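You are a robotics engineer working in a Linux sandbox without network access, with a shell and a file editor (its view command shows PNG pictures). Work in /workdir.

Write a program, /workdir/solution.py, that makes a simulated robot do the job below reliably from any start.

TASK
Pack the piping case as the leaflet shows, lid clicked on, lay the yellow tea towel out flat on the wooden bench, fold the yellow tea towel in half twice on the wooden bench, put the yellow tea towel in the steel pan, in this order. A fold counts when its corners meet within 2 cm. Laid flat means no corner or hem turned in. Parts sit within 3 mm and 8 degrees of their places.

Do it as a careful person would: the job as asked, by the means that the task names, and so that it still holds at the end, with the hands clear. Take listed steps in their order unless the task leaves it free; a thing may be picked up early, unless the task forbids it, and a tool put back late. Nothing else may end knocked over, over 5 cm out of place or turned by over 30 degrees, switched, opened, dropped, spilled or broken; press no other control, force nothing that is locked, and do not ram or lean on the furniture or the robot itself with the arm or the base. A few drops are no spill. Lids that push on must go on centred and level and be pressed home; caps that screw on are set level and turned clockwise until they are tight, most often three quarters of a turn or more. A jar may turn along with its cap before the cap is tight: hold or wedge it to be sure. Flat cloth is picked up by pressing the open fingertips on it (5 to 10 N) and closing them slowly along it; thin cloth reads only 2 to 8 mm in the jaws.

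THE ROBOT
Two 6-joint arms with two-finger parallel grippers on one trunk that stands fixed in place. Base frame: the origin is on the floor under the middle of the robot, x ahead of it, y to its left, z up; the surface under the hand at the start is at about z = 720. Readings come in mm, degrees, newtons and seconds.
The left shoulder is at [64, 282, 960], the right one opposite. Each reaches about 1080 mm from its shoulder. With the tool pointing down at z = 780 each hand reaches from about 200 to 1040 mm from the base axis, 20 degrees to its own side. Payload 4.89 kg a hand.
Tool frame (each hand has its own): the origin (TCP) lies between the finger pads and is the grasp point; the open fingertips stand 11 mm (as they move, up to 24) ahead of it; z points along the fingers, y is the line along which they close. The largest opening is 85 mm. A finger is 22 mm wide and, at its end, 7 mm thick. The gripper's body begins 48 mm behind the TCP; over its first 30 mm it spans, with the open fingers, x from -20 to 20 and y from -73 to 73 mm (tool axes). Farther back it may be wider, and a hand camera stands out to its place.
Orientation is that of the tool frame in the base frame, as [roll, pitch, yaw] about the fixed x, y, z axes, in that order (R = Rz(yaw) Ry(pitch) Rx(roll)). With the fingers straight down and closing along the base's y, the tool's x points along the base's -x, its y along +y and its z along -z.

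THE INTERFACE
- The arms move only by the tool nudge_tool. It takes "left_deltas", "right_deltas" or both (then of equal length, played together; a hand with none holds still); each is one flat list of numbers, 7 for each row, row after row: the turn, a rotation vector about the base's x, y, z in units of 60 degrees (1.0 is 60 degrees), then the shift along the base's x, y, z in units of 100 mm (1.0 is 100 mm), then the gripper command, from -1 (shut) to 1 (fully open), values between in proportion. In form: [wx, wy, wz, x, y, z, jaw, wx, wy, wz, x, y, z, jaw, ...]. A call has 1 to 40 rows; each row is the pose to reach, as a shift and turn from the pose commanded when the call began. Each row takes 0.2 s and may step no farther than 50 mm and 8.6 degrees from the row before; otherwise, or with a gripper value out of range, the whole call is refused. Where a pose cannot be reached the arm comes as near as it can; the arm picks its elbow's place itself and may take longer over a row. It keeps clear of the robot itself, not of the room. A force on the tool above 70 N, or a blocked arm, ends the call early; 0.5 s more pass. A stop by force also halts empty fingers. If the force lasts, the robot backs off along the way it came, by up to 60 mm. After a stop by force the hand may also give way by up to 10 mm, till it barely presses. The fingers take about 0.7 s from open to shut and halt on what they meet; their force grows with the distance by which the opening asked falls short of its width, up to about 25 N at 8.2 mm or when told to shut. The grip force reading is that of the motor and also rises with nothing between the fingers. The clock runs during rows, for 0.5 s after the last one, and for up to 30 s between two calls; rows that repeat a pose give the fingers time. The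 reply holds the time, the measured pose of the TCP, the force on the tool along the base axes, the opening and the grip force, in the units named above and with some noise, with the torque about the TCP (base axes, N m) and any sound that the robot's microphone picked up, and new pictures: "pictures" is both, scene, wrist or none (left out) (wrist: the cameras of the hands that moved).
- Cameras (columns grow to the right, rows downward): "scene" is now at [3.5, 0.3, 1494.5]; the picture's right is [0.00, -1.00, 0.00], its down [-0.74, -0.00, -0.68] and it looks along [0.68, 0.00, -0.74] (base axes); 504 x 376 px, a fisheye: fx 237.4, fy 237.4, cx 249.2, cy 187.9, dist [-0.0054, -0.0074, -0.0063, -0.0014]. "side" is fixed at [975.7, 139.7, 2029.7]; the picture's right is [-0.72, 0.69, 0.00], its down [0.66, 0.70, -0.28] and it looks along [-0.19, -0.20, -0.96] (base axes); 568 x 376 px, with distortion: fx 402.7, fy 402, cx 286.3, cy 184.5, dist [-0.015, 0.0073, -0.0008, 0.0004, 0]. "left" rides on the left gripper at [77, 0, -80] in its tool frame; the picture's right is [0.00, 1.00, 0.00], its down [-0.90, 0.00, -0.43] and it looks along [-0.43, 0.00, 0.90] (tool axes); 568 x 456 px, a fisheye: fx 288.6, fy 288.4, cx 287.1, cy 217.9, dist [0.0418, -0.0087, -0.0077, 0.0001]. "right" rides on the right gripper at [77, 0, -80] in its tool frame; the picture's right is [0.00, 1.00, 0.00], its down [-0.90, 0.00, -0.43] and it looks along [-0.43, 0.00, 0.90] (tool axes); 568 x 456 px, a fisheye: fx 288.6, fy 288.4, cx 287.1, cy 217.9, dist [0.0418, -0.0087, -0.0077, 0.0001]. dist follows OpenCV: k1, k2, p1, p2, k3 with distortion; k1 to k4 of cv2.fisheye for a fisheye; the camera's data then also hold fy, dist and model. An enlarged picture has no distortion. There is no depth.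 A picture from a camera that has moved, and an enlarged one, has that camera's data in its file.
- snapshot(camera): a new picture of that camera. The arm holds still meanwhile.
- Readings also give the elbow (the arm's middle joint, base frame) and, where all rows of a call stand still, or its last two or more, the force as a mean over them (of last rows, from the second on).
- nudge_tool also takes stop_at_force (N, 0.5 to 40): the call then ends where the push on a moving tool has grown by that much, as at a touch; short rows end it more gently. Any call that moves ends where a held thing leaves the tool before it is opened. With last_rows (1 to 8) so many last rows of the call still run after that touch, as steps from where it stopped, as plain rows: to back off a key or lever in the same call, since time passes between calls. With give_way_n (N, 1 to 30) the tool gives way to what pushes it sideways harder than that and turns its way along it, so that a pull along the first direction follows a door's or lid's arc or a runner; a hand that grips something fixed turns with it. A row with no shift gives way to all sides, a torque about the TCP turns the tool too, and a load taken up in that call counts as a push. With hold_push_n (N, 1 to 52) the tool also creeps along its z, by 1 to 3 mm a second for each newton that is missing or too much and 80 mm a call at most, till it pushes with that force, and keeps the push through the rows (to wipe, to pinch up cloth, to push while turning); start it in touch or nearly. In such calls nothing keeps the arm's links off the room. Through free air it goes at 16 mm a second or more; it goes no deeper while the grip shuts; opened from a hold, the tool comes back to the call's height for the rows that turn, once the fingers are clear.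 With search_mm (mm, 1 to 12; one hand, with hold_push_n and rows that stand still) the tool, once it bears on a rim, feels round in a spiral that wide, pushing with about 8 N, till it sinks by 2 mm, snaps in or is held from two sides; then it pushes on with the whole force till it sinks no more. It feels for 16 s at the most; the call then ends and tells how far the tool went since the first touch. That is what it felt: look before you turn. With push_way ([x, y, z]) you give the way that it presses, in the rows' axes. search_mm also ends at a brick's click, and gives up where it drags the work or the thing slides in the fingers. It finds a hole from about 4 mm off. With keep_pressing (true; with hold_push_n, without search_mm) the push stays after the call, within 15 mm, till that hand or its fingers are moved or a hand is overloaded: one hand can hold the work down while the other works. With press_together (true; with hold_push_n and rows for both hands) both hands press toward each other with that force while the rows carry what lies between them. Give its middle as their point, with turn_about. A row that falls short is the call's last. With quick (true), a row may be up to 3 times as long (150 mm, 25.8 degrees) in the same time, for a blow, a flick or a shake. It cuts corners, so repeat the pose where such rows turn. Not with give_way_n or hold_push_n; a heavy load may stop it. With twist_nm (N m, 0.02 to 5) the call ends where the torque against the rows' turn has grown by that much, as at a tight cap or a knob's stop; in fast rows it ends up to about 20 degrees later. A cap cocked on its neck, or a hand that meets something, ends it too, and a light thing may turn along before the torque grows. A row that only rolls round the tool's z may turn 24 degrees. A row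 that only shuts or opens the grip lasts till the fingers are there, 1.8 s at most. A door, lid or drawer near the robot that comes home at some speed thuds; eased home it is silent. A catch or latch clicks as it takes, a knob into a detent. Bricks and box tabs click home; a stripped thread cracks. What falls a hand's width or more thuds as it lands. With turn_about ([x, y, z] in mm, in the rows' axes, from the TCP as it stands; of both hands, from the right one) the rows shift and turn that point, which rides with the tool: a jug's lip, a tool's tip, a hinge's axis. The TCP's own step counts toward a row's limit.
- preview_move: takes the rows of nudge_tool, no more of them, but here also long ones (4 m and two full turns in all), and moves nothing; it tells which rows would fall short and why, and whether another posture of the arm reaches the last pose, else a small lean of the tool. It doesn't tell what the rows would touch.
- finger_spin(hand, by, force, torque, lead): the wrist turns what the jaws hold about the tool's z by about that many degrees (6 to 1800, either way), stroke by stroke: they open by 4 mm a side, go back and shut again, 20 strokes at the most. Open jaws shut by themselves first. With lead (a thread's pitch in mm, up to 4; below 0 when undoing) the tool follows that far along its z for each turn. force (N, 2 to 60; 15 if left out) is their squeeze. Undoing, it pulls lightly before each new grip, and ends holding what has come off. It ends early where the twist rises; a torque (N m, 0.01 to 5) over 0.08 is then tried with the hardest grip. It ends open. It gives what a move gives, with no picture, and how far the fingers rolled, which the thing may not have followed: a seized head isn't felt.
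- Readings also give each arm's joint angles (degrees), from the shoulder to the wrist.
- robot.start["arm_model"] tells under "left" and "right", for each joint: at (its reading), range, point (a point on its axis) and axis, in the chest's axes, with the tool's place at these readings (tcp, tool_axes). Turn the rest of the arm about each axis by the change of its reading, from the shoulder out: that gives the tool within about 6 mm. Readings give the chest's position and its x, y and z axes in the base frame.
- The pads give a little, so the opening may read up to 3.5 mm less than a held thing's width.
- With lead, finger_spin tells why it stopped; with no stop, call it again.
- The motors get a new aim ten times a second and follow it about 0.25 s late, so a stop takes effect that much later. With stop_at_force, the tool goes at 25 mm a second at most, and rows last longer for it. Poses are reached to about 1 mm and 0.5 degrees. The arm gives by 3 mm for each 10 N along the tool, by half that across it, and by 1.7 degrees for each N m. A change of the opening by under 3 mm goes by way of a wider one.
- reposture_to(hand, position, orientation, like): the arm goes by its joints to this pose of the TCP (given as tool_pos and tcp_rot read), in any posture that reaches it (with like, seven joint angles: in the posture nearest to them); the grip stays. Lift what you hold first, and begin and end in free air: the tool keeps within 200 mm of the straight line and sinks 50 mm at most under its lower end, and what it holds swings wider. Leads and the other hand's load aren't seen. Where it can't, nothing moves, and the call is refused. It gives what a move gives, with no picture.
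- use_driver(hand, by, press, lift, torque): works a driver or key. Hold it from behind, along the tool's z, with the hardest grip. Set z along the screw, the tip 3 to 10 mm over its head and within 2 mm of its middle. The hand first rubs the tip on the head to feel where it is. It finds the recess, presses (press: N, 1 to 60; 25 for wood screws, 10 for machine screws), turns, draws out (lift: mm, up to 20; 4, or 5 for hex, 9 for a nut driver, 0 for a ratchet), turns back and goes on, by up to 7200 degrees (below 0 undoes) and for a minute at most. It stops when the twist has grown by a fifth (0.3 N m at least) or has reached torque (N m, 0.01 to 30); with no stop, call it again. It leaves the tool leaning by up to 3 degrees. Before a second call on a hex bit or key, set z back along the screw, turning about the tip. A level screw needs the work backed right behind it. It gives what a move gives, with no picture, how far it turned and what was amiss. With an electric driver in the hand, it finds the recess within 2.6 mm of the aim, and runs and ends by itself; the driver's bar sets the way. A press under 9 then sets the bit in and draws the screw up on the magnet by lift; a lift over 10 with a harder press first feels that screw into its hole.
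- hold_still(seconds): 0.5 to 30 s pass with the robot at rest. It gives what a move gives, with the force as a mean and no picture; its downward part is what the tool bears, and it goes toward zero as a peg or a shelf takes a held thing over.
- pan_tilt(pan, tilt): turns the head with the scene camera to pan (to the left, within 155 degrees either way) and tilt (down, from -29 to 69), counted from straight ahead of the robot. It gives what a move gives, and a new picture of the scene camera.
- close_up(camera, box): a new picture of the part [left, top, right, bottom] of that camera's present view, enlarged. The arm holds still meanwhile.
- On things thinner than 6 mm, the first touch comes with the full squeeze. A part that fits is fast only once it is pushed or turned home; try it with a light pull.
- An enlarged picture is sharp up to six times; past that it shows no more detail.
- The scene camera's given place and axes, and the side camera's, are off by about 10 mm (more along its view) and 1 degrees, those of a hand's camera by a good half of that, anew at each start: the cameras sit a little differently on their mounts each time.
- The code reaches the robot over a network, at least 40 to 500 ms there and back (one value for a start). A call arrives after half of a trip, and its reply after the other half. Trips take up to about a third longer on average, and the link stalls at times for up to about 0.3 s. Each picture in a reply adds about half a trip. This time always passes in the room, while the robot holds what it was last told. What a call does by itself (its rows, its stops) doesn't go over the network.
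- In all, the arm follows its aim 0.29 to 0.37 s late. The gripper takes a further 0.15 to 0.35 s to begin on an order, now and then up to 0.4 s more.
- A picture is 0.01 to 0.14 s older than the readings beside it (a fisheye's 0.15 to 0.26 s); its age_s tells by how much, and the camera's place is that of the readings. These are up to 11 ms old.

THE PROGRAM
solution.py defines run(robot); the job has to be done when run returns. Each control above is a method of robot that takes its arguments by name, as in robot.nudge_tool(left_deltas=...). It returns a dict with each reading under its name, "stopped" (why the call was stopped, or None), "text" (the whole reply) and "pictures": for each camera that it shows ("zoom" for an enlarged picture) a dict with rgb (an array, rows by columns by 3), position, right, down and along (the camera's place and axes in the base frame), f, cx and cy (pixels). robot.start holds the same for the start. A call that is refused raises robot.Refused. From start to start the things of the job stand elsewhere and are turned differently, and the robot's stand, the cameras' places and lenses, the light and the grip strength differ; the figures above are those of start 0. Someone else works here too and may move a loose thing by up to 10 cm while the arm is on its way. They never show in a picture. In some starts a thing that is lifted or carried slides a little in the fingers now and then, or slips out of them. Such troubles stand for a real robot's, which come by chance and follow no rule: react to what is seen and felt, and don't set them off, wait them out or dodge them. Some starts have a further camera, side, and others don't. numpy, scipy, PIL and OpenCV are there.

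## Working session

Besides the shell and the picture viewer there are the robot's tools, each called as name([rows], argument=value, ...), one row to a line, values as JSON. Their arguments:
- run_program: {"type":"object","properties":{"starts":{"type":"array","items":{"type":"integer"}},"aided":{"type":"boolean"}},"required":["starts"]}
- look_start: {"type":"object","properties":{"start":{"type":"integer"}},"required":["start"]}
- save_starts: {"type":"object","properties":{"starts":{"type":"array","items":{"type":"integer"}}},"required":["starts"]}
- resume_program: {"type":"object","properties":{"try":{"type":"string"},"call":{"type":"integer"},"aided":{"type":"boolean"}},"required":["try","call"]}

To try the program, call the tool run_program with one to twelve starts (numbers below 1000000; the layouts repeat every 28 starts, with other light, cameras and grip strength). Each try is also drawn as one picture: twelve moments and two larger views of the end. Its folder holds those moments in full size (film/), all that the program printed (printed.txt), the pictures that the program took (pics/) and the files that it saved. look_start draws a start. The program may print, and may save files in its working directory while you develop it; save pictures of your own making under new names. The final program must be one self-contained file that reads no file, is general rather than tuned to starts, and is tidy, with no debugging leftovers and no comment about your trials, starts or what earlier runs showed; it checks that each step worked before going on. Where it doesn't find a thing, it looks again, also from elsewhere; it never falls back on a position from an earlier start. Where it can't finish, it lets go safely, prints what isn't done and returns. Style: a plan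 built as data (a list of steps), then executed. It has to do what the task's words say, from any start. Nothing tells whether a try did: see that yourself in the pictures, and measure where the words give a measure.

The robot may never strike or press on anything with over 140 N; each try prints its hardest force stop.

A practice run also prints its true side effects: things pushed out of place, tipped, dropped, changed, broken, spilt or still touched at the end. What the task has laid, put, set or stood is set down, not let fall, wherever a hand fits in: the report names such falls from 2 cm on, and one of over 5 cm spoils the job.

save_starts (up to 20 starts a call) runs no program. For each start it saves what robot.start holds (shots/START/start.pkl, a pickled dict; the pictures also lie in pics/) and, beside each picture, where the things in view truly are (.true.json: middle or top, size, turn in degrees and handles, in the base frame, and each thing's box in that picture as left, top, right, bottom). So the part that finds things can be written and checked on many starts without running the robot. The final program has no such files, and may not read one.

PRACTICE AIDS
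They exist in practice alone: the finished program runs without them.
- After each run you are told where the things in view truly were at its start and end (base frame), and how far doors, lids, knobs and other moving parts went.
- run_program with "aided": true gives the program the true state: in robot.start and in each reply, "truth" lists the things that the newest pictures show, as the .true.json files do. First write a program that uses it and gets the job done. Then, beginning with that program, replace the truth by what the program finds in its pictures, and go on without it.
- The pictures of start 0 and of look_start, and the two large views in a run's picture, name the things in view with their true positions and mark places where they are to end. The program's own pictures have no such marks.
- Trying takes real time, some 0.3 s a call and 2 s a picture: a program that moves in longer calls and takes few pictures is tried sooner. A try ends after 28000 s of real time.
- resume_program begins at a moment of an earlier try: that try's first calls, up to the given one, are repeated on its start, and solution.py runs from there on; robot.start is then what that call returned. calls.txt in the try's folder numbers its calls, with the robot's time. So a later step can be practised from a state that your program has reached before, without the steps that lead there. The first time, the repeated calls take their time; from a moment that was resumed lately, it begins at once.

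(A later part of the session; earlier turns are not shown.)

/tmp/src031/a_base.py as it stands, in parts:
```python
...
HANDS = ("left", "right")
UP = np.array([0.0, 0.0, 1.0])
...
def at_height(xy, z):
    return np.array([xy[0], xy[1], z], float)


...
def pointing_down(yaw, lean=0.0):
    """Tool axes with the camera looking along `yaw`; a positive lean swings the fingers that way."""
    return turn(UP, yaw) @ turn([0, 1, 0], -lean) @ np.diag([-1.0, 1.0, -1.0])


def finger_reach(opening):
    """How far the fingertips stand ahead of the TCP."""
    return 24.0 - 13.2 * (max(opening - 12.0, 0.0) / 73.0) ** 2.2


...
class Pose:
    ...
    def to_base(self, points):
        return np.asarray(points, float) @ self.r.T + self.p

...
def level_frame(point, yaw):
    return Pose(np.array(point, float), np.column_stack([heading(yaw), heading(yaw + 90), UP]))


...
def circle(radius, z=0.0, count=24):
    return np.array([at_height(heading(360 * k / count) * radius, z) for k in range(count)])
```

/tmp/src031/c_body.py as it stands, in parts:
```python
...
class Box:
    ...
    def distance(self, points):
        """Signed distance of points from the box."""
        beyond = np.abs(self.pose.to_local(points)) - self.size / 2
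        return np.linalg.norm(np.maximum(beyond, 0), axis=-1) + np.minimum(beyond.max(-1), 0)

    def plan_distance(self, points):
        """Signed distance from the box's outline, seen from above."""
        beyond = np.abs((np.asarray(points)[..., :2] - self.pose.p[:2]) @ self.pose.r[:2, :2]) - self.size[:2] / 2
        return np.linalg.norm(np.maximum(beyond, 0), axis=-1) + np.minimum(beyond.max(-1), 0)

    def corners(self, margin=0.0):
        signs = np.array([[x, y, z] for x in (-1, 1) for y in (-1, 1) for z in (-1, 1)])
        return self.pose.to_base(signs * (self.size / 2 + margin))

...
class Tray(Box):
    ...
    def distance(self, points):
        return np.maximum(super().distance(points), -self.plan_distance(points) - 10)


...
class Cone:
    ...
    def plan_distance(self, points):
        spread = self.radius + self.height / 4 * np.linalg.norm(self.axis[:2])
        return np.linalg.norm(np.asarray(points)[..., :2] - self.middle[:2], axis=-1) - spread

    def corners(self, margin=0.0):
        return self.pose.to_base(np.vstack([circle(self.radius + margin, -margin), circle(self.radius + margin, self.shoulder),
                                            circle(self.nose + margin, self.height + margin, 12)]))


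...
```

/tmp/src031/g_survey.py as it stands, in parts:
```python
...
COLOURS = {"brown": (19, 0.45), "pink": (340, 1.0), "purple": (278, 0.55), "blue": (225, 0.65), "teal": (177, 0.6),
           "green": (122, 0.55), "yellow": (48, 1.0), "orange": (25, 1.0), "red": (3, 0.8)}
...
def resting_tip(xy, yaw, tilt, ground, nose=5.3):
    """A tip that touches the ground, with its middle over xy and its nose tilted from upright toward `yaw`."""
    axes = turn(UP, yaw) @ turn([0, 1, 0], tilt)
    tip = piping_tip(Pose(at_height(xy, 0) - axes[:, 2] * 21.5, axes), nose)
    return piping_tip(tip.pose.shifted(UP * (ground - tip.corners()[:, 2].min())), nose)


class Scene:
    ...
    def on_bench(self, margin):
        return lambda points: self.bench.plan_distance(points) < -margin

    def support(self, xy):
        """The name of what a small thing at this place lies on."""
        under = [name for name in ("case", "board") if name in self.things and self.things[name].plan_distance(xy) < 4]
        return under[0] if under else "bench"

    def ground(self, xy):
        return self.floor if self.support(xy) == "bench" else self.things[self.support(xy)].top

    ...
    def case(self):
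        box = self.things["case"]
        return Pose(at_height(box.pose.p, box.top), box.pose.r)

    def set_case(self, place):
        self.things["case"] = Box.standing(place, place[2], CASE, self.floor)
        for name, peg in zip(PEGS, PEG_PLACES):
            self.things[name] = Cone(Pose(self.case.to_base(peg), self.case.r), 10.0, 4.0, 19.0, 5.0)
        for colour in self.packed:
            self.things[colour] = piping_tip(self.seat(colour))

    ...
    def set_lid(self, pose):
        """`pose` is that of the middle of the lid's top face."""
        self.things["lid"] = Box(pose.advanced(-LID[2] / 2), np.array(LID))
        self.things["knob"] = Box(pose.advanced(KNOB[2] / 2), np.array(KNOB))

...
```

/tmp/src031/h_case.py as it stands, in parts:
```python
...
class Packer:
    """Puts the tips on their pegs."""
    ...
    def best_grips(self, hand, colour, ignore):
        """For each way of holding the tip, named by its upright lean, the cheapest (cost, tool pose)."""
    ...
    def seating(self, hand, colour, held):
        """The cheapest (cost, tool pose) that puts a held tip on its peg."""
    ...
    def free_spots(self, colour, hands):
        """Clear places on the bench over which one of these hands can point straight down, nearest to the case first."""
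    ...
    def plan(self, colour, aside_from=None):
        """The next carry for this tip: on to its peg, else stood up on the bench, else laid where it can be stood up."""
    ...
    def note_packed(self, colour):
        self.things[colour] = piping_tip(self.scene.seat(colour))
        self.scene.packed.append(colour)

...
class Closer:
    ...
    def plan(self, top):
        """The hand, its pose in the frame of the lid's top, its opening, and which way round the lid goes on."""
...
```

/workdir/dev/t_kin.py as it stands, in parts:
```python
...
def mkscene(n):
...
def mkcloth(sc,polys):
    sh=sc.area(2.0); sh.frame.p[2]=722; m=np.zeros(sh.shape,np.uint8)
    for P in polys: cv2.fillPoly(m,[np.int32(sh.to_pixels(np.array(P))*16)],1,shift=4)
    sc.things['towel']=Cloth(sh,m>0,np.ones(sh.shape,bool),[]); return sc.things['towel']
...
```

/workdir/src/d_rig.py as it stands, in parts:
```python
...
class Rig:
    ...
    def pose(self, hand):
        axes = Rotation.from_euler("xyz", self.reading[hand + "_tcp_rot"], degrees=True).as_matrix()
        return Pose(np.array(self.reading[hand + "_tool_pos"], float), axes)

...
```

```bash
cd /workdir; cat > dev/t_lie.py <<'E'
"""python dev/t_lie.py N... : can a lying tip be dealt with? (random places in the case and round it)"""
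import sys
_a=sys.argv; sys.argv=[a for a in _a if not a.isdigit()]
exec(open('/workdir/dev/t_kin.py').read())
def tipscene(n,packed):
    rb,rig,sc,T=mkscene(n); t=T['piping case']; sc.set_case([*t['centre'][:2],t['yaw']]); sc.pegs={c:k for k,c in enumerate(COLOURS)}
    t=T['case lid']; sc.set_lid(level_frame(at_height(t['centre'],785),t['yaw']))
    mkcloth(sc,[at_height(T['yellow tea towel']['centre'],722)+circle(110)])
    pk=Packer(rig,sc,None)
    for c in list(COLOURS)[:packed]: pk.note_packed(c)
    return rig,sc,pk
def desc(c): return 'NONE' if c is None else ('peg' if c.spot is None else 'spot')+c.hand[0]+str(round(c.cost))
if __name__=='__main__' and 'one' in _a:
    rig,sc,pk=tipscene(21,3); sc.things['blue']=resting_tip([463,600],45+12,103,728); print(desc(pk.plan('blue')))
    for h in HANDS: print(h,{k:round(v[0]) for k,v in pk.best_grips(h,'blue',()).items()})
for n in [int(a) for a in _a[1:] if a.isdigit()]:
    rng=np.random.default_rng(n); out={'case':[],'near':[]}; t0=time.time()
    for where in ['case']*6+['near']*8:
        packed=rng.integers(0,9); rig,sc,pk=tipscene(n,packed); c=list(COLOURS)[packed]
        for _ in range(5000):
            xy=sc.case.to_base([*rng.uniform(-1,1,2)*([95,50] if where=='case' else [230,330]),0])
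            if (sc.support(xy)=='case')!=(where=='case') or not sc.on_bench(30)(xy): continue
            tip=resting_tip(xy,rng.uniform(0,360),103,sc.ground(xy)); P=np.vstack([tip.corners(),tip.pose.to_base(circle(8.5,30))])
            if min(th.distance(P+UP*.5).min() for k,th in sc.things.items() if k!='towel')>0 and sc.things['towel'].plan_distance(xy)>20: break
        sc.things[c]=tip; out[where].append(desc(pk.plan(c)))
    print(n,*out['case'],'|',*out['near'],round(time.time()-t0),flush=True)
E
export OMP_NUM_THREADS=1 OPENBLAS_NUM_THREADS=1; (python dev/t_lie.py one 21 5 9 & python dev/t_lie.py 1 13 27; wait) 2>&1 | cut -c1-250
```

```text
NONE
left {55: 43, 61: 23, 67: 20, 73: 17, 79: 14, 85: 11, 91: 8, 97: 5, 103: 2, 109: 5, 115: 8, 121: 11, 127: 14, 133: 17, 139: 20, -139: 29, -133: 26, -127: 23, -121: 20, -115: 17, -109: 14, -103: 11, -97: 14, -91: 17, -85: 20, -79: 56}
right {}
21 NONE NONE NONE NONE NONE NONE | NONE NONE spotl30 NONE NONE NONE pegl70 NONE 2
1 NONE NONE NONE NONE NONE spotl65 | spotl65 spotr34 NONE spotl30 NONE spotr9 spotl10 spotl62 7
5 NONE spotl23 spotl67 spotl50 NONE NONE | spotl10 NONE spotr26 spotl39 spotl39 spotl7 NONE spotl40 9
9 NONE NONE NONE spotl63 spotl31 NONE | NONE NONE spotl69 NONE NONE spotr32 NONE NONE 5
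13 spotl26 spotl53 spotl55 spotl40 NONE spotl91 | spotl59 spotl53 NONE NONE spotl27 spotl49 spotr22 spotl30 21
27 spotr36 spotl42 NONE pegl70 pegl56 spotl29 | spotr49 pegr66 spotr54 pegr79 spotl39 spotr24 spotr41 spotr13 19
```

```bash
cd /workdir; python - <<'E'
import re
s=open('dev/t_lie.py').read()
s=s.replace("out[where].append(desc(pk.plan(c)))","r=pk.plan(c); out[where].append(desc(r) if r else why(pk,c))")
s=s.replace("if __name__","""def why(pk,c):
    up=Pose(np.array([0, 0, finger_reach(24) + 3]), pointing_down(0)); se=[h for h in HANDS if np.isfinite(pk.seating(h,c,up)[0])]
    return f"NONE(g{[len(pk.best_grips(h,c,('towel',))) for h in HANDS]},se{len(se)},sp{len(pk.free_spots(c,se)) if se else 0})".replace(' ','')
if __name__""",1)
open('dev/t_lie.py','w').write(s)
E
export OMP_NUM_THREADS=1 OPENBLAS_NUM_THREADS=1; (python dev/t_lie.py 21 5 9 & python dev/t_lie.py 1 13 27; wait) 2>&1 | cut -c1-400
```

```text
21 NONE(g[0,0],se0,sp0) NONE(g[0,2],se0,sp0) NONE(g[32,16],se0,sp0) NONE(g[0,0],se0,sp0) NONE(g[11,15],se0,sp0) NONE(g[0,0],se0,sp0) | NONE(g[13,0],se0,sp0) NONE(g[0,0],se0,sp0) spotl30 NONE(g[22,0],se0,sp0) NONE(g[19,0],se0,sp0) NONE(g[36,12],se0,sp0) pegl70 NONE(g[14,0],se0,sp0) 2
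1 NONE(g[2,3],se2,sp24) NONE(g[0,0],se2,sp24) NONE(g[0,0],se2,sp24) NONE(g[0,0],se1,sp17) NONE(g[0,0],se1,sp17) spotl65 | spotl65 spotr34 NONE(g[0,0],se1,sp17) spotl30 NONE(g[0,0],se1,sp17) spotr9 spotl10 spotl62 7
5 NONE(g[0,0],se1,sp21) spotl23 spotl67 spotl50 NONE(g[0,0],se1,sp21) NONE(g[0,0],se1,sp21) | spotl10 NONE(g[0,0],se1,sp21) spotr26 spotl39 spotl39 spotl7 NONE(g[0,0],se1,sp21) spotl40 9
9 NONE(g[0,0],se1,sp24) NONE(g[0,0],se0,sp0) NONE(g[2,0],se0,sp0) spotl63 spotl31 NONE(g[0,0],se1,sp24) | NONE(g[26,0],se0,sp0) NONE(g[30,0],se0,sp0) spotl69 NONE(g[0,0],se1,sp24) NONE(g[29,0],se0,sp0) spotr32 NONE(g[0,0],se1,sp24) NONE(g[10,19],se0,sp0) 5
13 spotl26 spotl53 spotl55 spotl40 NONE(g[0,0],se2,sp24) spotl91 | spotl59 spotl53 NONE(g[0,0],se2,sp24) NONE(g[0,0],se2,sp24) spotl27 spotl49 spotr22 spotl30 21
27 spotr36 spotl42 NONE(g[0,0],se2,sp24) pegl70 pegl56 spotl29 | spotr49 pegr66 spotr54 pegr79 spotl39 spotr24 spotr41 spotr13 19
```

```bash
cd /workdir && wc -l src/*.py && cat src/h_case.py
```

```text
   130 src/a_base.py
    71 src/b_kin.py
   123 src/c_body.py
   284 src/d_rig.py
   154 src/e_cam.py
   153 src/f_fit.py
   148 src/f_outline.py
   436 src/g_survey.py
   522 src/h_case.py
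   334 src/i_plan.py
   257 src/j_hands.py
   374 src/k_towel.py
    56 src/z_plan.py
  3042 total
# ---------------------------------------------------------------- packing the case

class Missed(Failed):
    """A thing was not where it was expected, or not taken or set as planned."""


class Displaced(Missed):
    """A large thing has been moved."""


@dataclass
class Carry:
    """One pick and place of a tip: the tool's pose at the pick, and the spot for it unless it goes on its peg."""

    cost: float
    hand: str
    grip: Pose
    spot: np.ndarray = None
    lean: float = None
    yaws: tuple = tuple(range(0, 360, 15))


def upright_lean(held):
    """The tool's lean at which a tip, given in the tool's frame, is upright."""
    return math.degrees(math.atan2(-held.r[0, 2], -held.r[2, 2]))


def tip_spheres(held):
    return [(*held.advanced(along).p, radius) for along, radius in ((9, 14), (22, 11), (35, 8))]


class Packer:
    """Puts the tips on their pegs."""

    GRIP_OPENING, RELEASE_OPENING, HOVER = 37.0, 32.0, 48.0
    STEEPEST_LEANS = (-72.0, 36.0)

    def __init__(self, rig, scene, uncover):
        self.rig, self.scene, self.things, self.uncover = rig, scene, scene.things, uncover
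        self.failed_grips, self.barred_grips = [], []

    # ---- planning

    def rate(self, hand, tools, opening, ignore):
        """A cost for going straight down to each of these tool poses; infinite where the arm cannot."""
        rig, arm = self.rig, self.rig.arms[hand]
        joints, fits, _ = arm.solve(*stacked(tools))
        fits &= arm.fits([tool.shifted(UP * (self.HOVER + 6)) for tool in tools])
        costs, usable = np.full(len(tools), np.inf), np.flatnonzero(fits)
        if len(usable):
            gaps = np.min([rig.clearance(hand, [tools[k].shifted(UP * lift) for k in usable], opening, ignore=ignore)
                           for lift in (0, 12, 28, self.HOVER)], 0)
            strain = 0.04 * np.abs(joints[usable, 5]) + 0.6 * np.maximum(25 - joints[usable, 2], 0)
            costs[usable] = np.where(gaps > 1.0, 4 * np.maximum(10 - gaps, 0) + strain, np.inf)
        return costs

    def grips(self, tip):
        """Tool poses that close on the straight part of a tip, with the fingertips just clear of the ground."""
        ground, found = tip.corners()[:, 2].min(), []
        if tilt_of(tip.axis) < 30:
            ways = [(yaw, lean, 0) for yaw in range(0, 360, 15) for lean in (0, -10, 10, -20, 20, -30, 30, -40, -50)]
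            ways += [(yaw, lean, 9) for yaw, lean, _ in ways if lean <= -30]
        else:
            ways = [(bearing(tip.axis) + flip, lean, 0) for flip in (0, 180) for lean in range(-72, 37, 6)]
        for yaw, lean, higher in ways:
            axes = pointing_down(yaw, lean)
            across = abs(axes[:, 0] @ tip.axis)
            middle = tip.pose.advanced(11 + 4 * across).p
            end = middle + axes[:, 2] * (8 - 3 * across)
            end[2] = max(end[2], ground + 2.8 + 11 * abs(axes[2, 0]) + higher)
            found.append((Pose(end, axes).advanced(-finger_reach(2 * tip.radius)), abs(lean) + 2 * higher))
        return found

    def best_grips(self, hand, colour, ignore):
        """For each way of holding the tip, named by its upright lean, the cheapest (cost, tool pose)."""
        tip, best = self.things[colour], {}
        tools, leans = zip(*self.grips(tip))
        under = ("bench", self.scene.support(tip.middle))
        for tool, lean, cost in zip(tools, leans, self.rate(hand, tools, self.GRIP_OPENING, (colour, *under, *ignore))):
            cost += 0.5 * lean + 0.03 * np.linalg.norm(turn_between(self.rig.pose(hand).r, tool.r))
            cost += sum(max(60 - 1.5 * np.linalg.norm(turn_between(failed, tool.r)), 0) for failed in self.failed_grips)
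            if any(np.linalg.norm(turn_between(barred, tool.r)) < 20 for barred in self.barred_grips):
                continue
            key = round(upright_lean(tool.inverse().carrying(tip.pose)))
            if cost < best.get(key, (np.inf,))[0]:
                best[key] = (cost, tool)
        return best

    def seating(self, hand, colour, held):
        """The cheapest (cost, tool pose) that puts a held tip on its peg."""
        seat, peg = self.scene.seat(colour), PEGS[self.scene.pegs[colour]]
        axes = [pointing_down(bearing(seat.r[:, 0]) + yaw, upright_lean(held)) for yaw in range(0, 360, 10)]
        tools = [Pose(seat.p - r @ held.p, r) for r in axes]
        costs = self.rate(hand, tools, self.RELEASE_OPENING, (colour, peg, "case"))
        costs += [0.03 * np.linalg.norm(turn_between(self.rig.pose(hand).r, r)) for r in axes]
        costs[self.rig.clearance(hand, tools, self.RELEASE_OPENING, ignore=(colour, peg)) < -1.5] = np.inf
        return costs.min(), tools[int(np.argmin(costs))]

    def setting_down(self, hand, colour, held, spots, lean, yaws):
        """The cheapest (cost, tool pose, spot) that sets a held tip down on one of these spots."""
        options = []
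        for yaw in yaws:
            axes = pointing_down(yaw, lean)
            tip = piping_tip(Pose(np.zeros(3), axes).carrying(held))
            offset = at_height(tip.middle, tip.corners()[:, 2].min())
            options += [(Pose(spot - offset, axes), spot) for spot in spots]
        costs = self.rate(hand, [tool for tool, _ in options], self.GRIP_OPENING + 8, (colour, "bench"))
        costs += [dist(spot, self.things[colour].middle) / 25 if colour in self.things else 0 for _, spot in options]
        return (costs.min(), *options[int(np.argmin(costs))])

    def free_spots(self, colour, hands):
        """Clear places on the bench over which one of these hands can point straight down, nearest to the case first."""
        spots = self.scene.area(45.0).points().reshape(-1, 3) * [1, 1, 0] + UP * self.scene.floor
        free = self.scene.on_bench(70)(spots)
        for name, thing in self.things.items():
            free &= (name == colour) | (thing.plan_distance(spots) > 48)
        spots = spots[free]
        tools = [Pose(spot + UP * 26, pointing_down(0)) for spot in spots]
        easy = np.any([self.rig.arms[hand].solve(*stacked(tools))[0][:, 2] > 30 for hand in hands], 0)
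        return sorted(spots[easy], key=lambda spot: dist(spot, self.scene.case.p))[:24]

    def plan(self, colour, aside_from=None):
        """The next carry for this tip: on to its peg, else stood up on the bench, else laid where it can be stood up."""
        tip = self.things[colour]
        upright = Pose(np.array([0, 0, finger_reach(24) + 3]), pointing_down(0))
        seaters = [hand for hand in HANDS if np.isfinite(self.seating(hand, colour, upright)[0])]
        spots = self.free_spots(colour, seaters) if seaters else []
        spots = [spot for spot in spots if aside_from is None or dist(spot, aside_from) > 120]
        for ignore in ((), ("towel",)):
            grips = [(hand, lean, cost, tool, tool.inverse().carrying(tip.pose))
                     for hand in HANDS for lean, (cost, tool) in self.best_grips(hand, colour, ignore).items()]
            direct, stood, laid = [], [], []
            for hand, lean, cost, tool, held in grips:
                if -55 < lean <= self.STEEPEST_LEANS[1] and aside_from is None:
                    direct.append(Carry(cost + self.seating(hand, colour, held)[0], hand, tool))
            if any(np.isfinite(carry.cost) for carry in direct):
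                return min(direct, key=lambda carry: carry.cost)
            for hand, lean, cost, tool, held in grips if spots else []:
                steepest = float(np.clip(lean, *self.STEEPEST_LEANS))
                if abs(lean - steepest) <= 16:
                    more, _, spot = self.setting_down(hand, colour, held, spots, steepest, range(0, 360, 30))
                    stood.append(Carry(cost + more + 2 * abs(lean - steepest), hand, tool, spot, steepest))
                elif abs(tool.r[2, 0]) < 0.8:
                    as_picked = math.degrees(math.asin(-tool.r[2, 0]))
                    nose_toward_arm = bearing(tip.middle - self.rig.arms[hand].base) + (0 if lean < 0 else 180)
                    yaws = tuple(nose_toward_arm + np.array([0, 25, -25, 50, -50]))
                    more, _, spot = self.setting_down(hand, colour, held, spots, as_picked, yaws)
                    laid.append(Carry(cost + more, hand, tool, spot, as_picked, yaws))
            for carries in (stood, laid):
                if any(np.isfinite(carry.cost) for carry in carries):
                    return min(carries, key=lambda carry: carry.cost)
        return None

    def plan_clearing(self, colour):
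        """A neighbour that keeps the hands from this tip, and the carry that takes it aside."""
        tip = self.things[colour]
        others = [name for name in self.scene.loose_colours() if name != colour and name in self.things]
        for name in sorted(others, key=lambda name: dist(self.things[name].middle, tip.middle)):
            carry = dist(self.things[name].middle, tip.middle) < 110 and self.plan(name, aside_from=tip.middle)
            if carry:
                return name, carry
        raise Blocked(f"no hand can get at the {colour} tip")

    # ---- looking

    def sight_tip(self, view, colour, search):
        """Measures a loose tip in a close picture, and tells how far it is from where it was thought to be."""
        scene, known = self.scene, self.things[colour]
        nearby = [name for name in ("lid", "leaflet", *COLOURS, *PEGS) if name != colour and name in self.things
                  and dist(self.things[name].pose.p, view.pose.p) < dist(known.pose.p, view.pose.p)]
        views = scene.without([view], *nearby, margin=0.5)
        tip, quality = scene.measure_tip(views, colour, known.middle, search, known)
        if quality < 0.42:
            del self.things[colour]
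            raise Missed(f"the {colour} tip is not where it was")
        mismatches = scene.mismatches(views, tip) or {colour: 0.0}
        likeliest = min(mismatches, key=mismatches.get)
        if mismatches[colour] > mismatches[likeliest] + 1.5:
            self.things[colour], self.things[likeliest] = self.things.get(likeliest), tip
            if self.things[colour] is None:
                del self.things[colour]
            raise Missed(f"the tip taken for the {colour} one is {likeliest}")
        self.things[colour] = tip
        return dist(tip.middle, known.middle) + 20 * dist(tip.axis, known.axis)

    def locate_tip(self, colour):
        for search in (self.scene.look_again, functools.partial(self.scene.look_again, 70, closely=True), self.uncover):
            if colour not in self.things:
                search()
        if colour not in self.things:
            raise Missed(f"the {colour} tip is not in sight")
        view = self.rig.look_at(self.things[colour].middle, 190.0)
        if view:
            self.sight_tip(view, colour, 24.0)

    def tip_in_hand(self, hand, picture, held, trust):
        """Where the tip sits in the fingers: as thought, unless another place fits the picture better by `trust`."""
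        tool, view = self.rig.pose(hand), self.rig.view_of(hand, picture, masked=False)
        if self.rig.width(hand) < 8:
            raise Dropped("the tip has left the fingers")

        def posed(values):
            axes = rotation([0, values[3], 0]) @ held.r
            return Pose(held.advanced(10).p + values[:3] - axes[:, 2] * 10, axes)

        fits = [fit_outline([view], lambda v: [piping_tip(tool.carrying(posed(v)), v[4]).corners()], [0, 0, 0, 0, 5.3],
                            np.array([2.0 * free, 0.4, 2.0 * free, 2.5 * free, 0.7]), reaches, 1.5, tolerance=0.6)
                for free, reaches in ((0.01, (1.5,)), (1.0, (4, 2, 1.5)), (1.6, (8, 5, 3, 1.5)))]
        log('  inhand',*[(np.round(f.values[:4],1).tolist(),round(f.agreement,2)) for f in fits])
        return posed(fits[int(np.argmax([fits[0].agreement + trust, fits[1].agreement, fits[2].agreement - 0.05]))].values)

    def is_seated(self, view, colour):
        """Whether a close picture shows this tip upright on its peg."""
        seat = self.scene.seat(colour)
        fit = fit_outline([view], lambda v: [piping_tip(Pose(seat.p, rotation([v[0], v[1], 0])), v[2]).corners()[24:]],
                          [0, 0, 5.3], np.array([5.0, 5.0, 0.7]), (3, 1.5), 1.5, tolerance=0.7)
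        log('  seated',colour,np.round(fit.values,1),round(fit.agreement,2),round(fit.coverage,2))
        return fit.agreement > 0.36 and np.hypot(*fit.values[:2]) < 14

    def is_on_peg(self, colour):
        """Looks from aslant whether a tip that was lost from sight is on its peg after all."""
        seat = self.scene.seat(colour)
        view = self.rig.look_at(seat.advanced(25).p, 170.0, slant=24.0)
        if view is None or not self.is_seated(view, colour):
            return False
        nose = np.vstack([seat.to_base(circle(3.0, z, 6)) for z in (30, 35, 40)])
        return view.sample(self.scene.tinted(view, colour), view.project(nose)).mean() > 0.5

    def note_packed(self, colour):
        self.things[colour] = piping_tip(self.scene.seat(colour))
        self.scene.packed.append(colour)

    # ---- handling

    def pick(self, colour, carry):
        """Takes the tip and tells where it is in the tool's frame."""
        rig, hand, grip = self.rig, carry.hand, carry.grip
        before = self.things[colour]
        rig.travel(hand, grip.shifted(UP * self.HOVER), opening=self.GRIP_OPENING, settle=1, ignore=("towel", colour))
        if self.sight_tip(rig.look(hand), colour, 10.0) > 9:
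            raise Missed(f"the {colour} tip has moved")
        grip = grip.shifted((self.things[colour].middle - before.middle) * [1, 1, 0])
        self.failed_grips.append(grip.r)
        rig.move({hand: [grip.shifted(UP * 38)]})
        rig.move({hand: [grip]}, speed=5.0, stop_at_force=5.0)
        if rig.pose(hand).p[2] > grip.p[2] + 5:
            raise Missed(f"the hand met something beside the {colour} tip")
        rig.jaws([hand], 26.0, over=2)
        rig.jaws([hand], 0.0, over=1, wait=2)
        if not 17 < rig.width(hand) < 28:
            raise Missed(f"the {colour} tip is not in the fingers")
        self.failed_grips.pop()
        carry.grip = rig.pose(hand)
        held = carry.grip.inverse().carrying(self.things.pop(colour).pose)
        axis = unit(held.r[:, 2] * [1, 0, 1])
        foot = held.advanced(10).p * [1, 0, 1] - axis * 10
        rig.shift(hand, UP * self.HOVER, speed=20.0)
        held = Pose(foot, np.column_stack([np.cross([0, 1, 0], axis), [0, 1, 0], axis]))
        return self.tip_in_hand(hand, rig.picture(hand), held, 0.03)

    def hover_with(self, hand, tool, held):
        """Carries the tip to above a tool pose; tells where it sits in the fingers by then, and what the camera sees."""
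        rig = self.rig
        rig.travel(hand, tool.shifted(UP * self.HOVER), speed=35.0, settle=1, load=tip_spheres(held))
        picture = rig.picture(hand)
        return self.tip_in_hand(hand, picture, held, 0.2), rig.view_of(hand, picture)

    def let_go(self, hand, opening):
        self.rig.jaws([hand], opening, over=1, wait=2)
        self.rig.shift(hand, UP * self.HOVER, speed=20.0, settle=1)

    def lower_tip(self, colour, hand, tool, held, ground):
        """Sets the held tip down under a tool pose, whatever height that takes."""
        rig = self.rig
        held, _ = self.hover_with(hand, tool, held)
        tool = tool.shifted(UP * (ground - piping_tip(tool.carrying(held)).corners()[:, 2].min()))
        rig.move({hand: [tool.shifted(UP * 10)]}, speed=20.0)
        rig.move({hand: [tool.shifted(UP * -4)]}, speed=2.0, stop_at_force=2.5)
        tip = piping_tip(rig.pose(hand).carrying(held))
        self.things[colour] = tip if tilt_of(tip.axis) > 30 else resting_tip(tip.pose.p, 0, 0, ground)
        rig.jaws([hand], 25.0, over=1, wait=2)
        self.let_go(hand, self.GRIP_OPENING + 8)

    def set_down(self, colour, carry, held):
        cost, tool, _ = self.setting_down(carry.hand, colour, held, [carry.spot], carry.lean, carry.yaws)
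        if not np.isfinite(cost):
            raise Blocked(f"there is no way to set the {colour} tip down")
        self.lower_tip(colour, carry.hand, tool, held, carry.spot[2])

    def put_on_peg(self, colour, hand, held):
        rig, scene = self.rig, self.scene
        cost, tool = self.seating(hand, colour, held)
        if not np.isfinite(cost):
            raise Blocked(f"there is no way to the {colour} peg")
        held, view = self.hover_with(hand, tool, held)
        if not scene.check_case(view.without([piping_tip(rig.pose(hand).carrying(held)).corners(2.0)])):
            raise Displaced("the case is not where it was")
        axes = pointing_down(bearing(np.cross(tool.r[:, 1], UP)), upright_lean(held))
        tool = Pose(scene.seat(colour).p - axes @ held.p, axes)
        rig.move({hand: [tool.shifted(UP * (self.HOVER - 4)), tool.shifted(UP * 24)]}, speed=12.0)
        if not rig.move({hand: [tool.shifted(UP * 6)]}, speed=5.0, stop_at_force=8.0).touched:
            rig.move({hand: [tool.shifted(UP * -8)]}, speed=1.5, stop_at_force=14.0)
        log('  short',round(rig.pose(hand).p[2] - tool.p[2],1))
        if rig.pose(hand).p[2] > tool.p[2] + 5.5:
            raise Missed(f"the {colour} tip does not go on to its peg")
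        self.let_go(hand, self.RELEASE_OPENING)
        if not self.is_seated(rig.look(hand), colour):
            raise Missed(f"the {colour} tip is not on its peg")
        self.note_packed(colour)

    def back_off(self, colour, carry, held):
        """Leaves the hand empty and clear; a tip that it still holds goes back to where it came from."""
        rig, hand = self.rig, carry.hand
        rise = UP * max(self.scene.floor + 85 - rig.pose(hand).p[2], 0)
        if held is not None and not rig.is_empty(hand) and rig.width(hand) > 8:
            try:
                rig.shift(hand, rise, speed=20.0)
                self.lower_tip(colour, hand, carry.grip, held, self.scene.ground(carry.grip.carrying(held).p))
            except (Blocked, Dropped):
                rig.set_down(hand)
        else:
            rig.jaws([hand], max(rig.opening[hand], self.RELEASE_OPENING), wait=2)
            rig.shift(hand, rise, speed=20.0)

    def pack_tip(self, wanted):
        self.failed_grips, self.barred_grips = [], []
        for attempt in range(10):
            colour, carry, held = wanted, None, None
            try:
                if attempt and colour not in self.things and self.is_on_peg(colour):
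                    return self.note_packed(colour)
                self.locate_tip(colour)
                carry = self.plan(colour)
                if carry is None:
                    colour, carry = self.plan_clearing(wanted)
                log('PLAN',colour,carry.hand,round(carry.cost),np.round(carry.grip.r[:,2],2),carry.spot,carry.lean)
                held = self.pick(colour, carry)
                if carry.spot is None:
                    return self.put_on_peg(colour, carry.hand, held)
                self.set_down(colour, carry, held)
            except (Missed, Dropped, Blocked) as trouble:
                log('MISSED',repr(trouble))
                if carry and isinstance(trouble, Blocked):
                    self.barred_grips.append(carry.grip.r)
                if carry:
                    self.back_off(colour, carry, held)
                if isinstance(trouble, (Displaced, Blocked)):
                    self.scene.look_again()
        raise Failed(f"the {wanted} tip is not on its peg")


class Closer:
    """Clicks the lid on to the case."""

    LIFT, SEAT_DEPTH, PUSH = 60.0, 8.0, 45.0

    def __init__(self, rig, scene):
        self.rig, self.scene, self.things = rig, scene, scene.things

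    def fit_lid(self, views, top, spread, reaches, with_knob=True):
        """The pose of the lid's top face, starting from a guess, and how well that fits the pictures."""
        def posed(values):
            return top.carrying(Pose(values[:3], rotation(values[3:])))

        def solids(values):
            parts = [Box(posed(values), np.array([*LID[:2], 0.0])).outline(),
                     Box(posed(values).advanced(KNOB[2] / 2), np.array(KNOB)).corners()]
            return parts if with_knob else parts[:1]

        fit = fit_outline(views, solids, np.zeros(6), np.array(spread, float), reaches, 3.0, tolerance=0.8)
        log('  lidfit',np.round(fit.values,1),round(fit.agreement,2),round(fit.coverage,2))
        return posed(fit.values), fit.agreement

    def locate_lid(self):
        top = self.things["lid"].pose.advanced(LID[2] / 2)
        hand = min(HANDS, key=lambda hand: dist(self.rig.arms[hand].base, top.p))
        outward = bearing(top.p - self.rig.arms[hand].base)
        views = [self.rig.look_at(top.p, 200.0, yaw=outward + swing) for swing in (-45, 45)]
        top, agreement = self.fit_lid([view for view in views if view], top, [6, 6, 3, 3, 3, 3], (12, 7, 3, 1.5))
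        if agreement < 0.5:
            raise Displaced("the lid is not where it was")
        self.scene.set_lid(top)
        return top

    def seats(self):
        """The two poses of the lid's top face on the closed case."""
        return [Pose(self.scene.case.p + UP * (LID[2] - self.SEAT_DEPTH), self.scene.case.r @ turn(UP, yaw)) for yaw in (0, 180)]

    def plan(self, top):
        """The hand, its pose in the frame of the lid's top, its opening, and which way round the lid goes on."""
        rig, options = self.rig, []
        for hand in HANDS:
            for yaw, lean in [(yaw, 0) for yaw in (0, 180)] + [(yaw, lean) for yaw in (90, 270) for lean in range(0, 40, 6)]:
                width = KNOB[1] if yaw % 180 == 0 else KNOB[0]
                axes = pointing_down(yaw, lean)
                grip = Pose(UP * (2.0 + 11 * abs(axes[2, 0])) + heading(yaw) * 9 * abs(axes[2, 0]), axes).advanced(-finger_reach(width))
                for way, seat in enumerate(self.seats()):
                    tools = [place.shifted(UP * lift).carrying(grip) for place in (top, seat) for lift in (0, self.LIFT)]
                    joints, fits, _ = rig.arms[hand].solve(*stacked(tools))
                    gap = rig.clearance(hand, tools, width + 20, ignore=("lid", "knob", *COLOURS)).min()
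                    if fits.all() and gap > 5 and abs(joints[0, 5] - joints[2, 5]) < 100:
                        strain = max(22 - joints[:, 2].min(), 0) * 3 + 0.03 * np.abs(joints[:, 5]).max()
                        options.append((strain + 0.3 * width + 0.5 * lean + max(25 - gap, 0), hand, grip, width, way))
        if not options:
            raise Blocked("no hand can take the lid to the case")
        return min(options, key=lambda option: option[0])[1:]

    def pick(self, hand, top, grip, width):
        rig = self.rig
        rig.travel(hand, top.shifted(UP * 45).carrying(grip), opening=width + 20, settle=1)
        seen, agreement = self.fit_lid([rig.look(hand)], top, [2, 2, 0.5, 0.3, 0.3, 1.5], (5, 2.5, 1.5))
        if agreement < 0.5:
            raise Displaced("the lid is not where it was")
        tool = seen.carrying(grip)
        rig.move({hand: [tool.shifted(UP * 32)]})
        rig.move({hand: [tool]}, speed=5.0, stop_at_force=5.0)
        if rig.pose(hand).p[2] > tool.p[2] + 6:
            raise Missed("a finger met the lid's handle")
        rig.jaws([hand], width + 4, over=3)
        rig.jaws([hand], 0.0, over=1, wait=2)
        if abs(rig.width(hand) - width) > 5:
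            raise Missed("the lid's handle is not in the fingers")
        held = rig.pose(hand).inverse().carrying(seen)
        rig.shift(hand, UP * 18, speed=10.0)
        return Pose(held.p * [1, 0, 1], held.r)

    @staticmethod
    def rim_spheres(held):
        foot = Box(held.advanced(4 - LID[2]), np.array([LID[0] - 8, LID[1] - 8, 0.0])).outline()
        rim = [a + (b - a) * share for a, b in zip(foot, np.roll(foot, 1, 0)) for share in np.arange(0, 1, 0.1)]
        return [(*point, 4.0) for point in rim] + [(*point, 4.0) for point in Box(held, np.array([*LID[:2], 0.0])).outline()]

    def carry_over(self, hand, held, way):
        """Brings the lid over the case by way of a stop from which the camera sees both; tells how the lid is held."""
        rig, how = self.rig, dict(load=self.rim_spheres(held), ignore=("lid", "knob"))
        above = self.seats()[way].shifted(UP * (self.LIFT + 4))
        stops = [Pose(above.to_base(offset), above.r) for offset in ((0, 135, 0), (0, -135, 0), (170, 0, 0), (-170, 0, 0))]
        stops = sorted((stop.carrying(held.inverse()) for stop in stops), key=lambda stop: dist(stop.p, rig.pose(hand).p))
        if not rig.travel_to_any([(hand, stop) for stop in stops], margin=5.0, speed=30.0, **how):
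            raise Blocked("there is no way to the case with the lid")
        view = rig.look(hand)
        if rig.width(hand) < 6:
            raise Dropped("the lid has left the fingers")
        across = abs(held.r[1, 1]) > 0.7
        free = np.array([4, 0.01, 2, 0.01, 3, 0.01] if across else [0.01, 4, 2, 3, 0.01, 0.01])
        top, agreement = self.fit_lid([view], rig.pose(hand).carrying(held), free * 0.01, (1.5,), False)
        slid, better = self.fit_lid([view], top, free, (8, 4, 2, 1.5), False)
        top = slid if better > agreement + 0.12 else top
        held = rig.pose(hand).inverse().carrying(top)
        if not self.scene.check_case(view.without([Box(top.advanced(-LID[2] / 2), np.array(LID)).corners(3.0)]), update=False):
            raise Displaced("the case is not where it was")
        rig.travel(hand, above.carrying(held.inverse()), speed=25.0, settle=1, **how)
        return held

    def press_loose(self, hand, tool):
        """Lets the lid settle in the case's rim and presses it with the open fingertips; unless it clicks, takes it again."""
        rig = self.rig
        sounds = rig.jaws([hand], rig.width(hand) + 12, wait=2).sounds
        for _ in range(2):
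            rig.move({hand: [tool.shifted(UP * 10)]}, speed=4.0, settle=1)
        sounds += rig.play({hand: [(rig.pose(hand), rig.opening[hand])] * 18}, **pressing(52.0)).sounds
        if not sounds:
            rig.jaws([hand], 0.0, wait=2)
        return sounds

    def press_on(self, hand, held, way, grip):
        rig = self.rig
        tool = self.seats()[way].carrying(held.inverse())
        rig.move({hand: [tool.shifted(UP * 16)]}, speed=5.0, stop_at_force=5.0)
        rig.move({hand: [tool.shifted(UP * -4)]}, speed=1.5, stop_at_force=5.0)
        log('  lid touch',round(rig.pose(hand).p[2]-tool.p[2],1))
        in_rim = tool.p[2] + self.SEAT_DEPTH - 2
        if rig.pose(hand).p[2] > in_rim + 7:
            raise Missed("the lid does not go over the tips")
        search = dict(search_mm=4.0) if rig.pose(hand).p[2] > in_rim else {}
        sounds = rig.play({hand: [(rig.pose(hand), 0.0)] * 10}, **pressing(self.PUSH), **search).sounds
        if not sounds and rig.pose(hand).p[2] < in_rim:
            sounds = self.press_loose(hand, self.seats()[way].carrying(grip))
        log('  lid press',round(rig.pose(hand).p[2]-tool.p[2],1),sounds)
        if not sounds or rig.pose(hand).p[2] > in_rim:
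            raise Missed("the lid has not clicked home")

    def put_back(self, hand, top, held):
        """Returns the lid to where it was taken from, or else sets it down where it is."""
        rig, how = self.rig, dict(load=self.rim_spheres(held), ignore=("lid", "knob"))
        try:
            for _ in range(2):
                rig.shift(hand, UP * max(self.seats()[0].p[2] + self.LIFT - rig.pose(hand).carrying(held).p[2], 0), speed=10.0)
            rig.travel(hand, top.shifted(UP * 18).carrying(held.inverse()), speed=25.0, **how)
            rig.move({hand: [top.shifted(UP * -8).carrying(held.inverse())]}, speed=3.0, stop_at_force=4.0)
        except (Blocked, Dropped):
            rig.set_down(hand)

    def close(self):
        rig, scene = self.rig, self.scene
        for _ in range(5):
            hand = held = trouble = None
            try:
                view = rig.look_at(scene.case.p, 200.0)
                if not view or not scene.check_case(view):
                    raise Displaced("the case is not where it was")
                top = self.locate_lid()
                hand, grip, width, way = self.plan(top)
                log('LIDPLAN',hand,np.round(grip.r[:,2],2),width,way)
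                held = self.pick(hand, top, grip, width)
                held = self.carry_over(hand, held, way)
                self.press_on(hand, held, way, grip)
            except (Missed, Dropped, Blocked) as error:
                trouble = error
                log('MISSED',repr(trouble))
                if held is not None and rig.width(hand) > 6:
                    self.put_back(hand, top, held)
            if hand and rig.pose(hand).p[2] < scene.floor + 170:
                rig.jaws([hand], width + 20, wait=2)
                rig.shift(hand, UP * 45, speed=20.0, settle=1)
            if trouble is None:
                for name in (*PEGS, *COLOURS):
                    del self.things[name]
                scene.is_closed = True
                return scene.set_lid(self.seats()[way])
            scene.look_again()
        raise Failed("the lid is not on the case")
```

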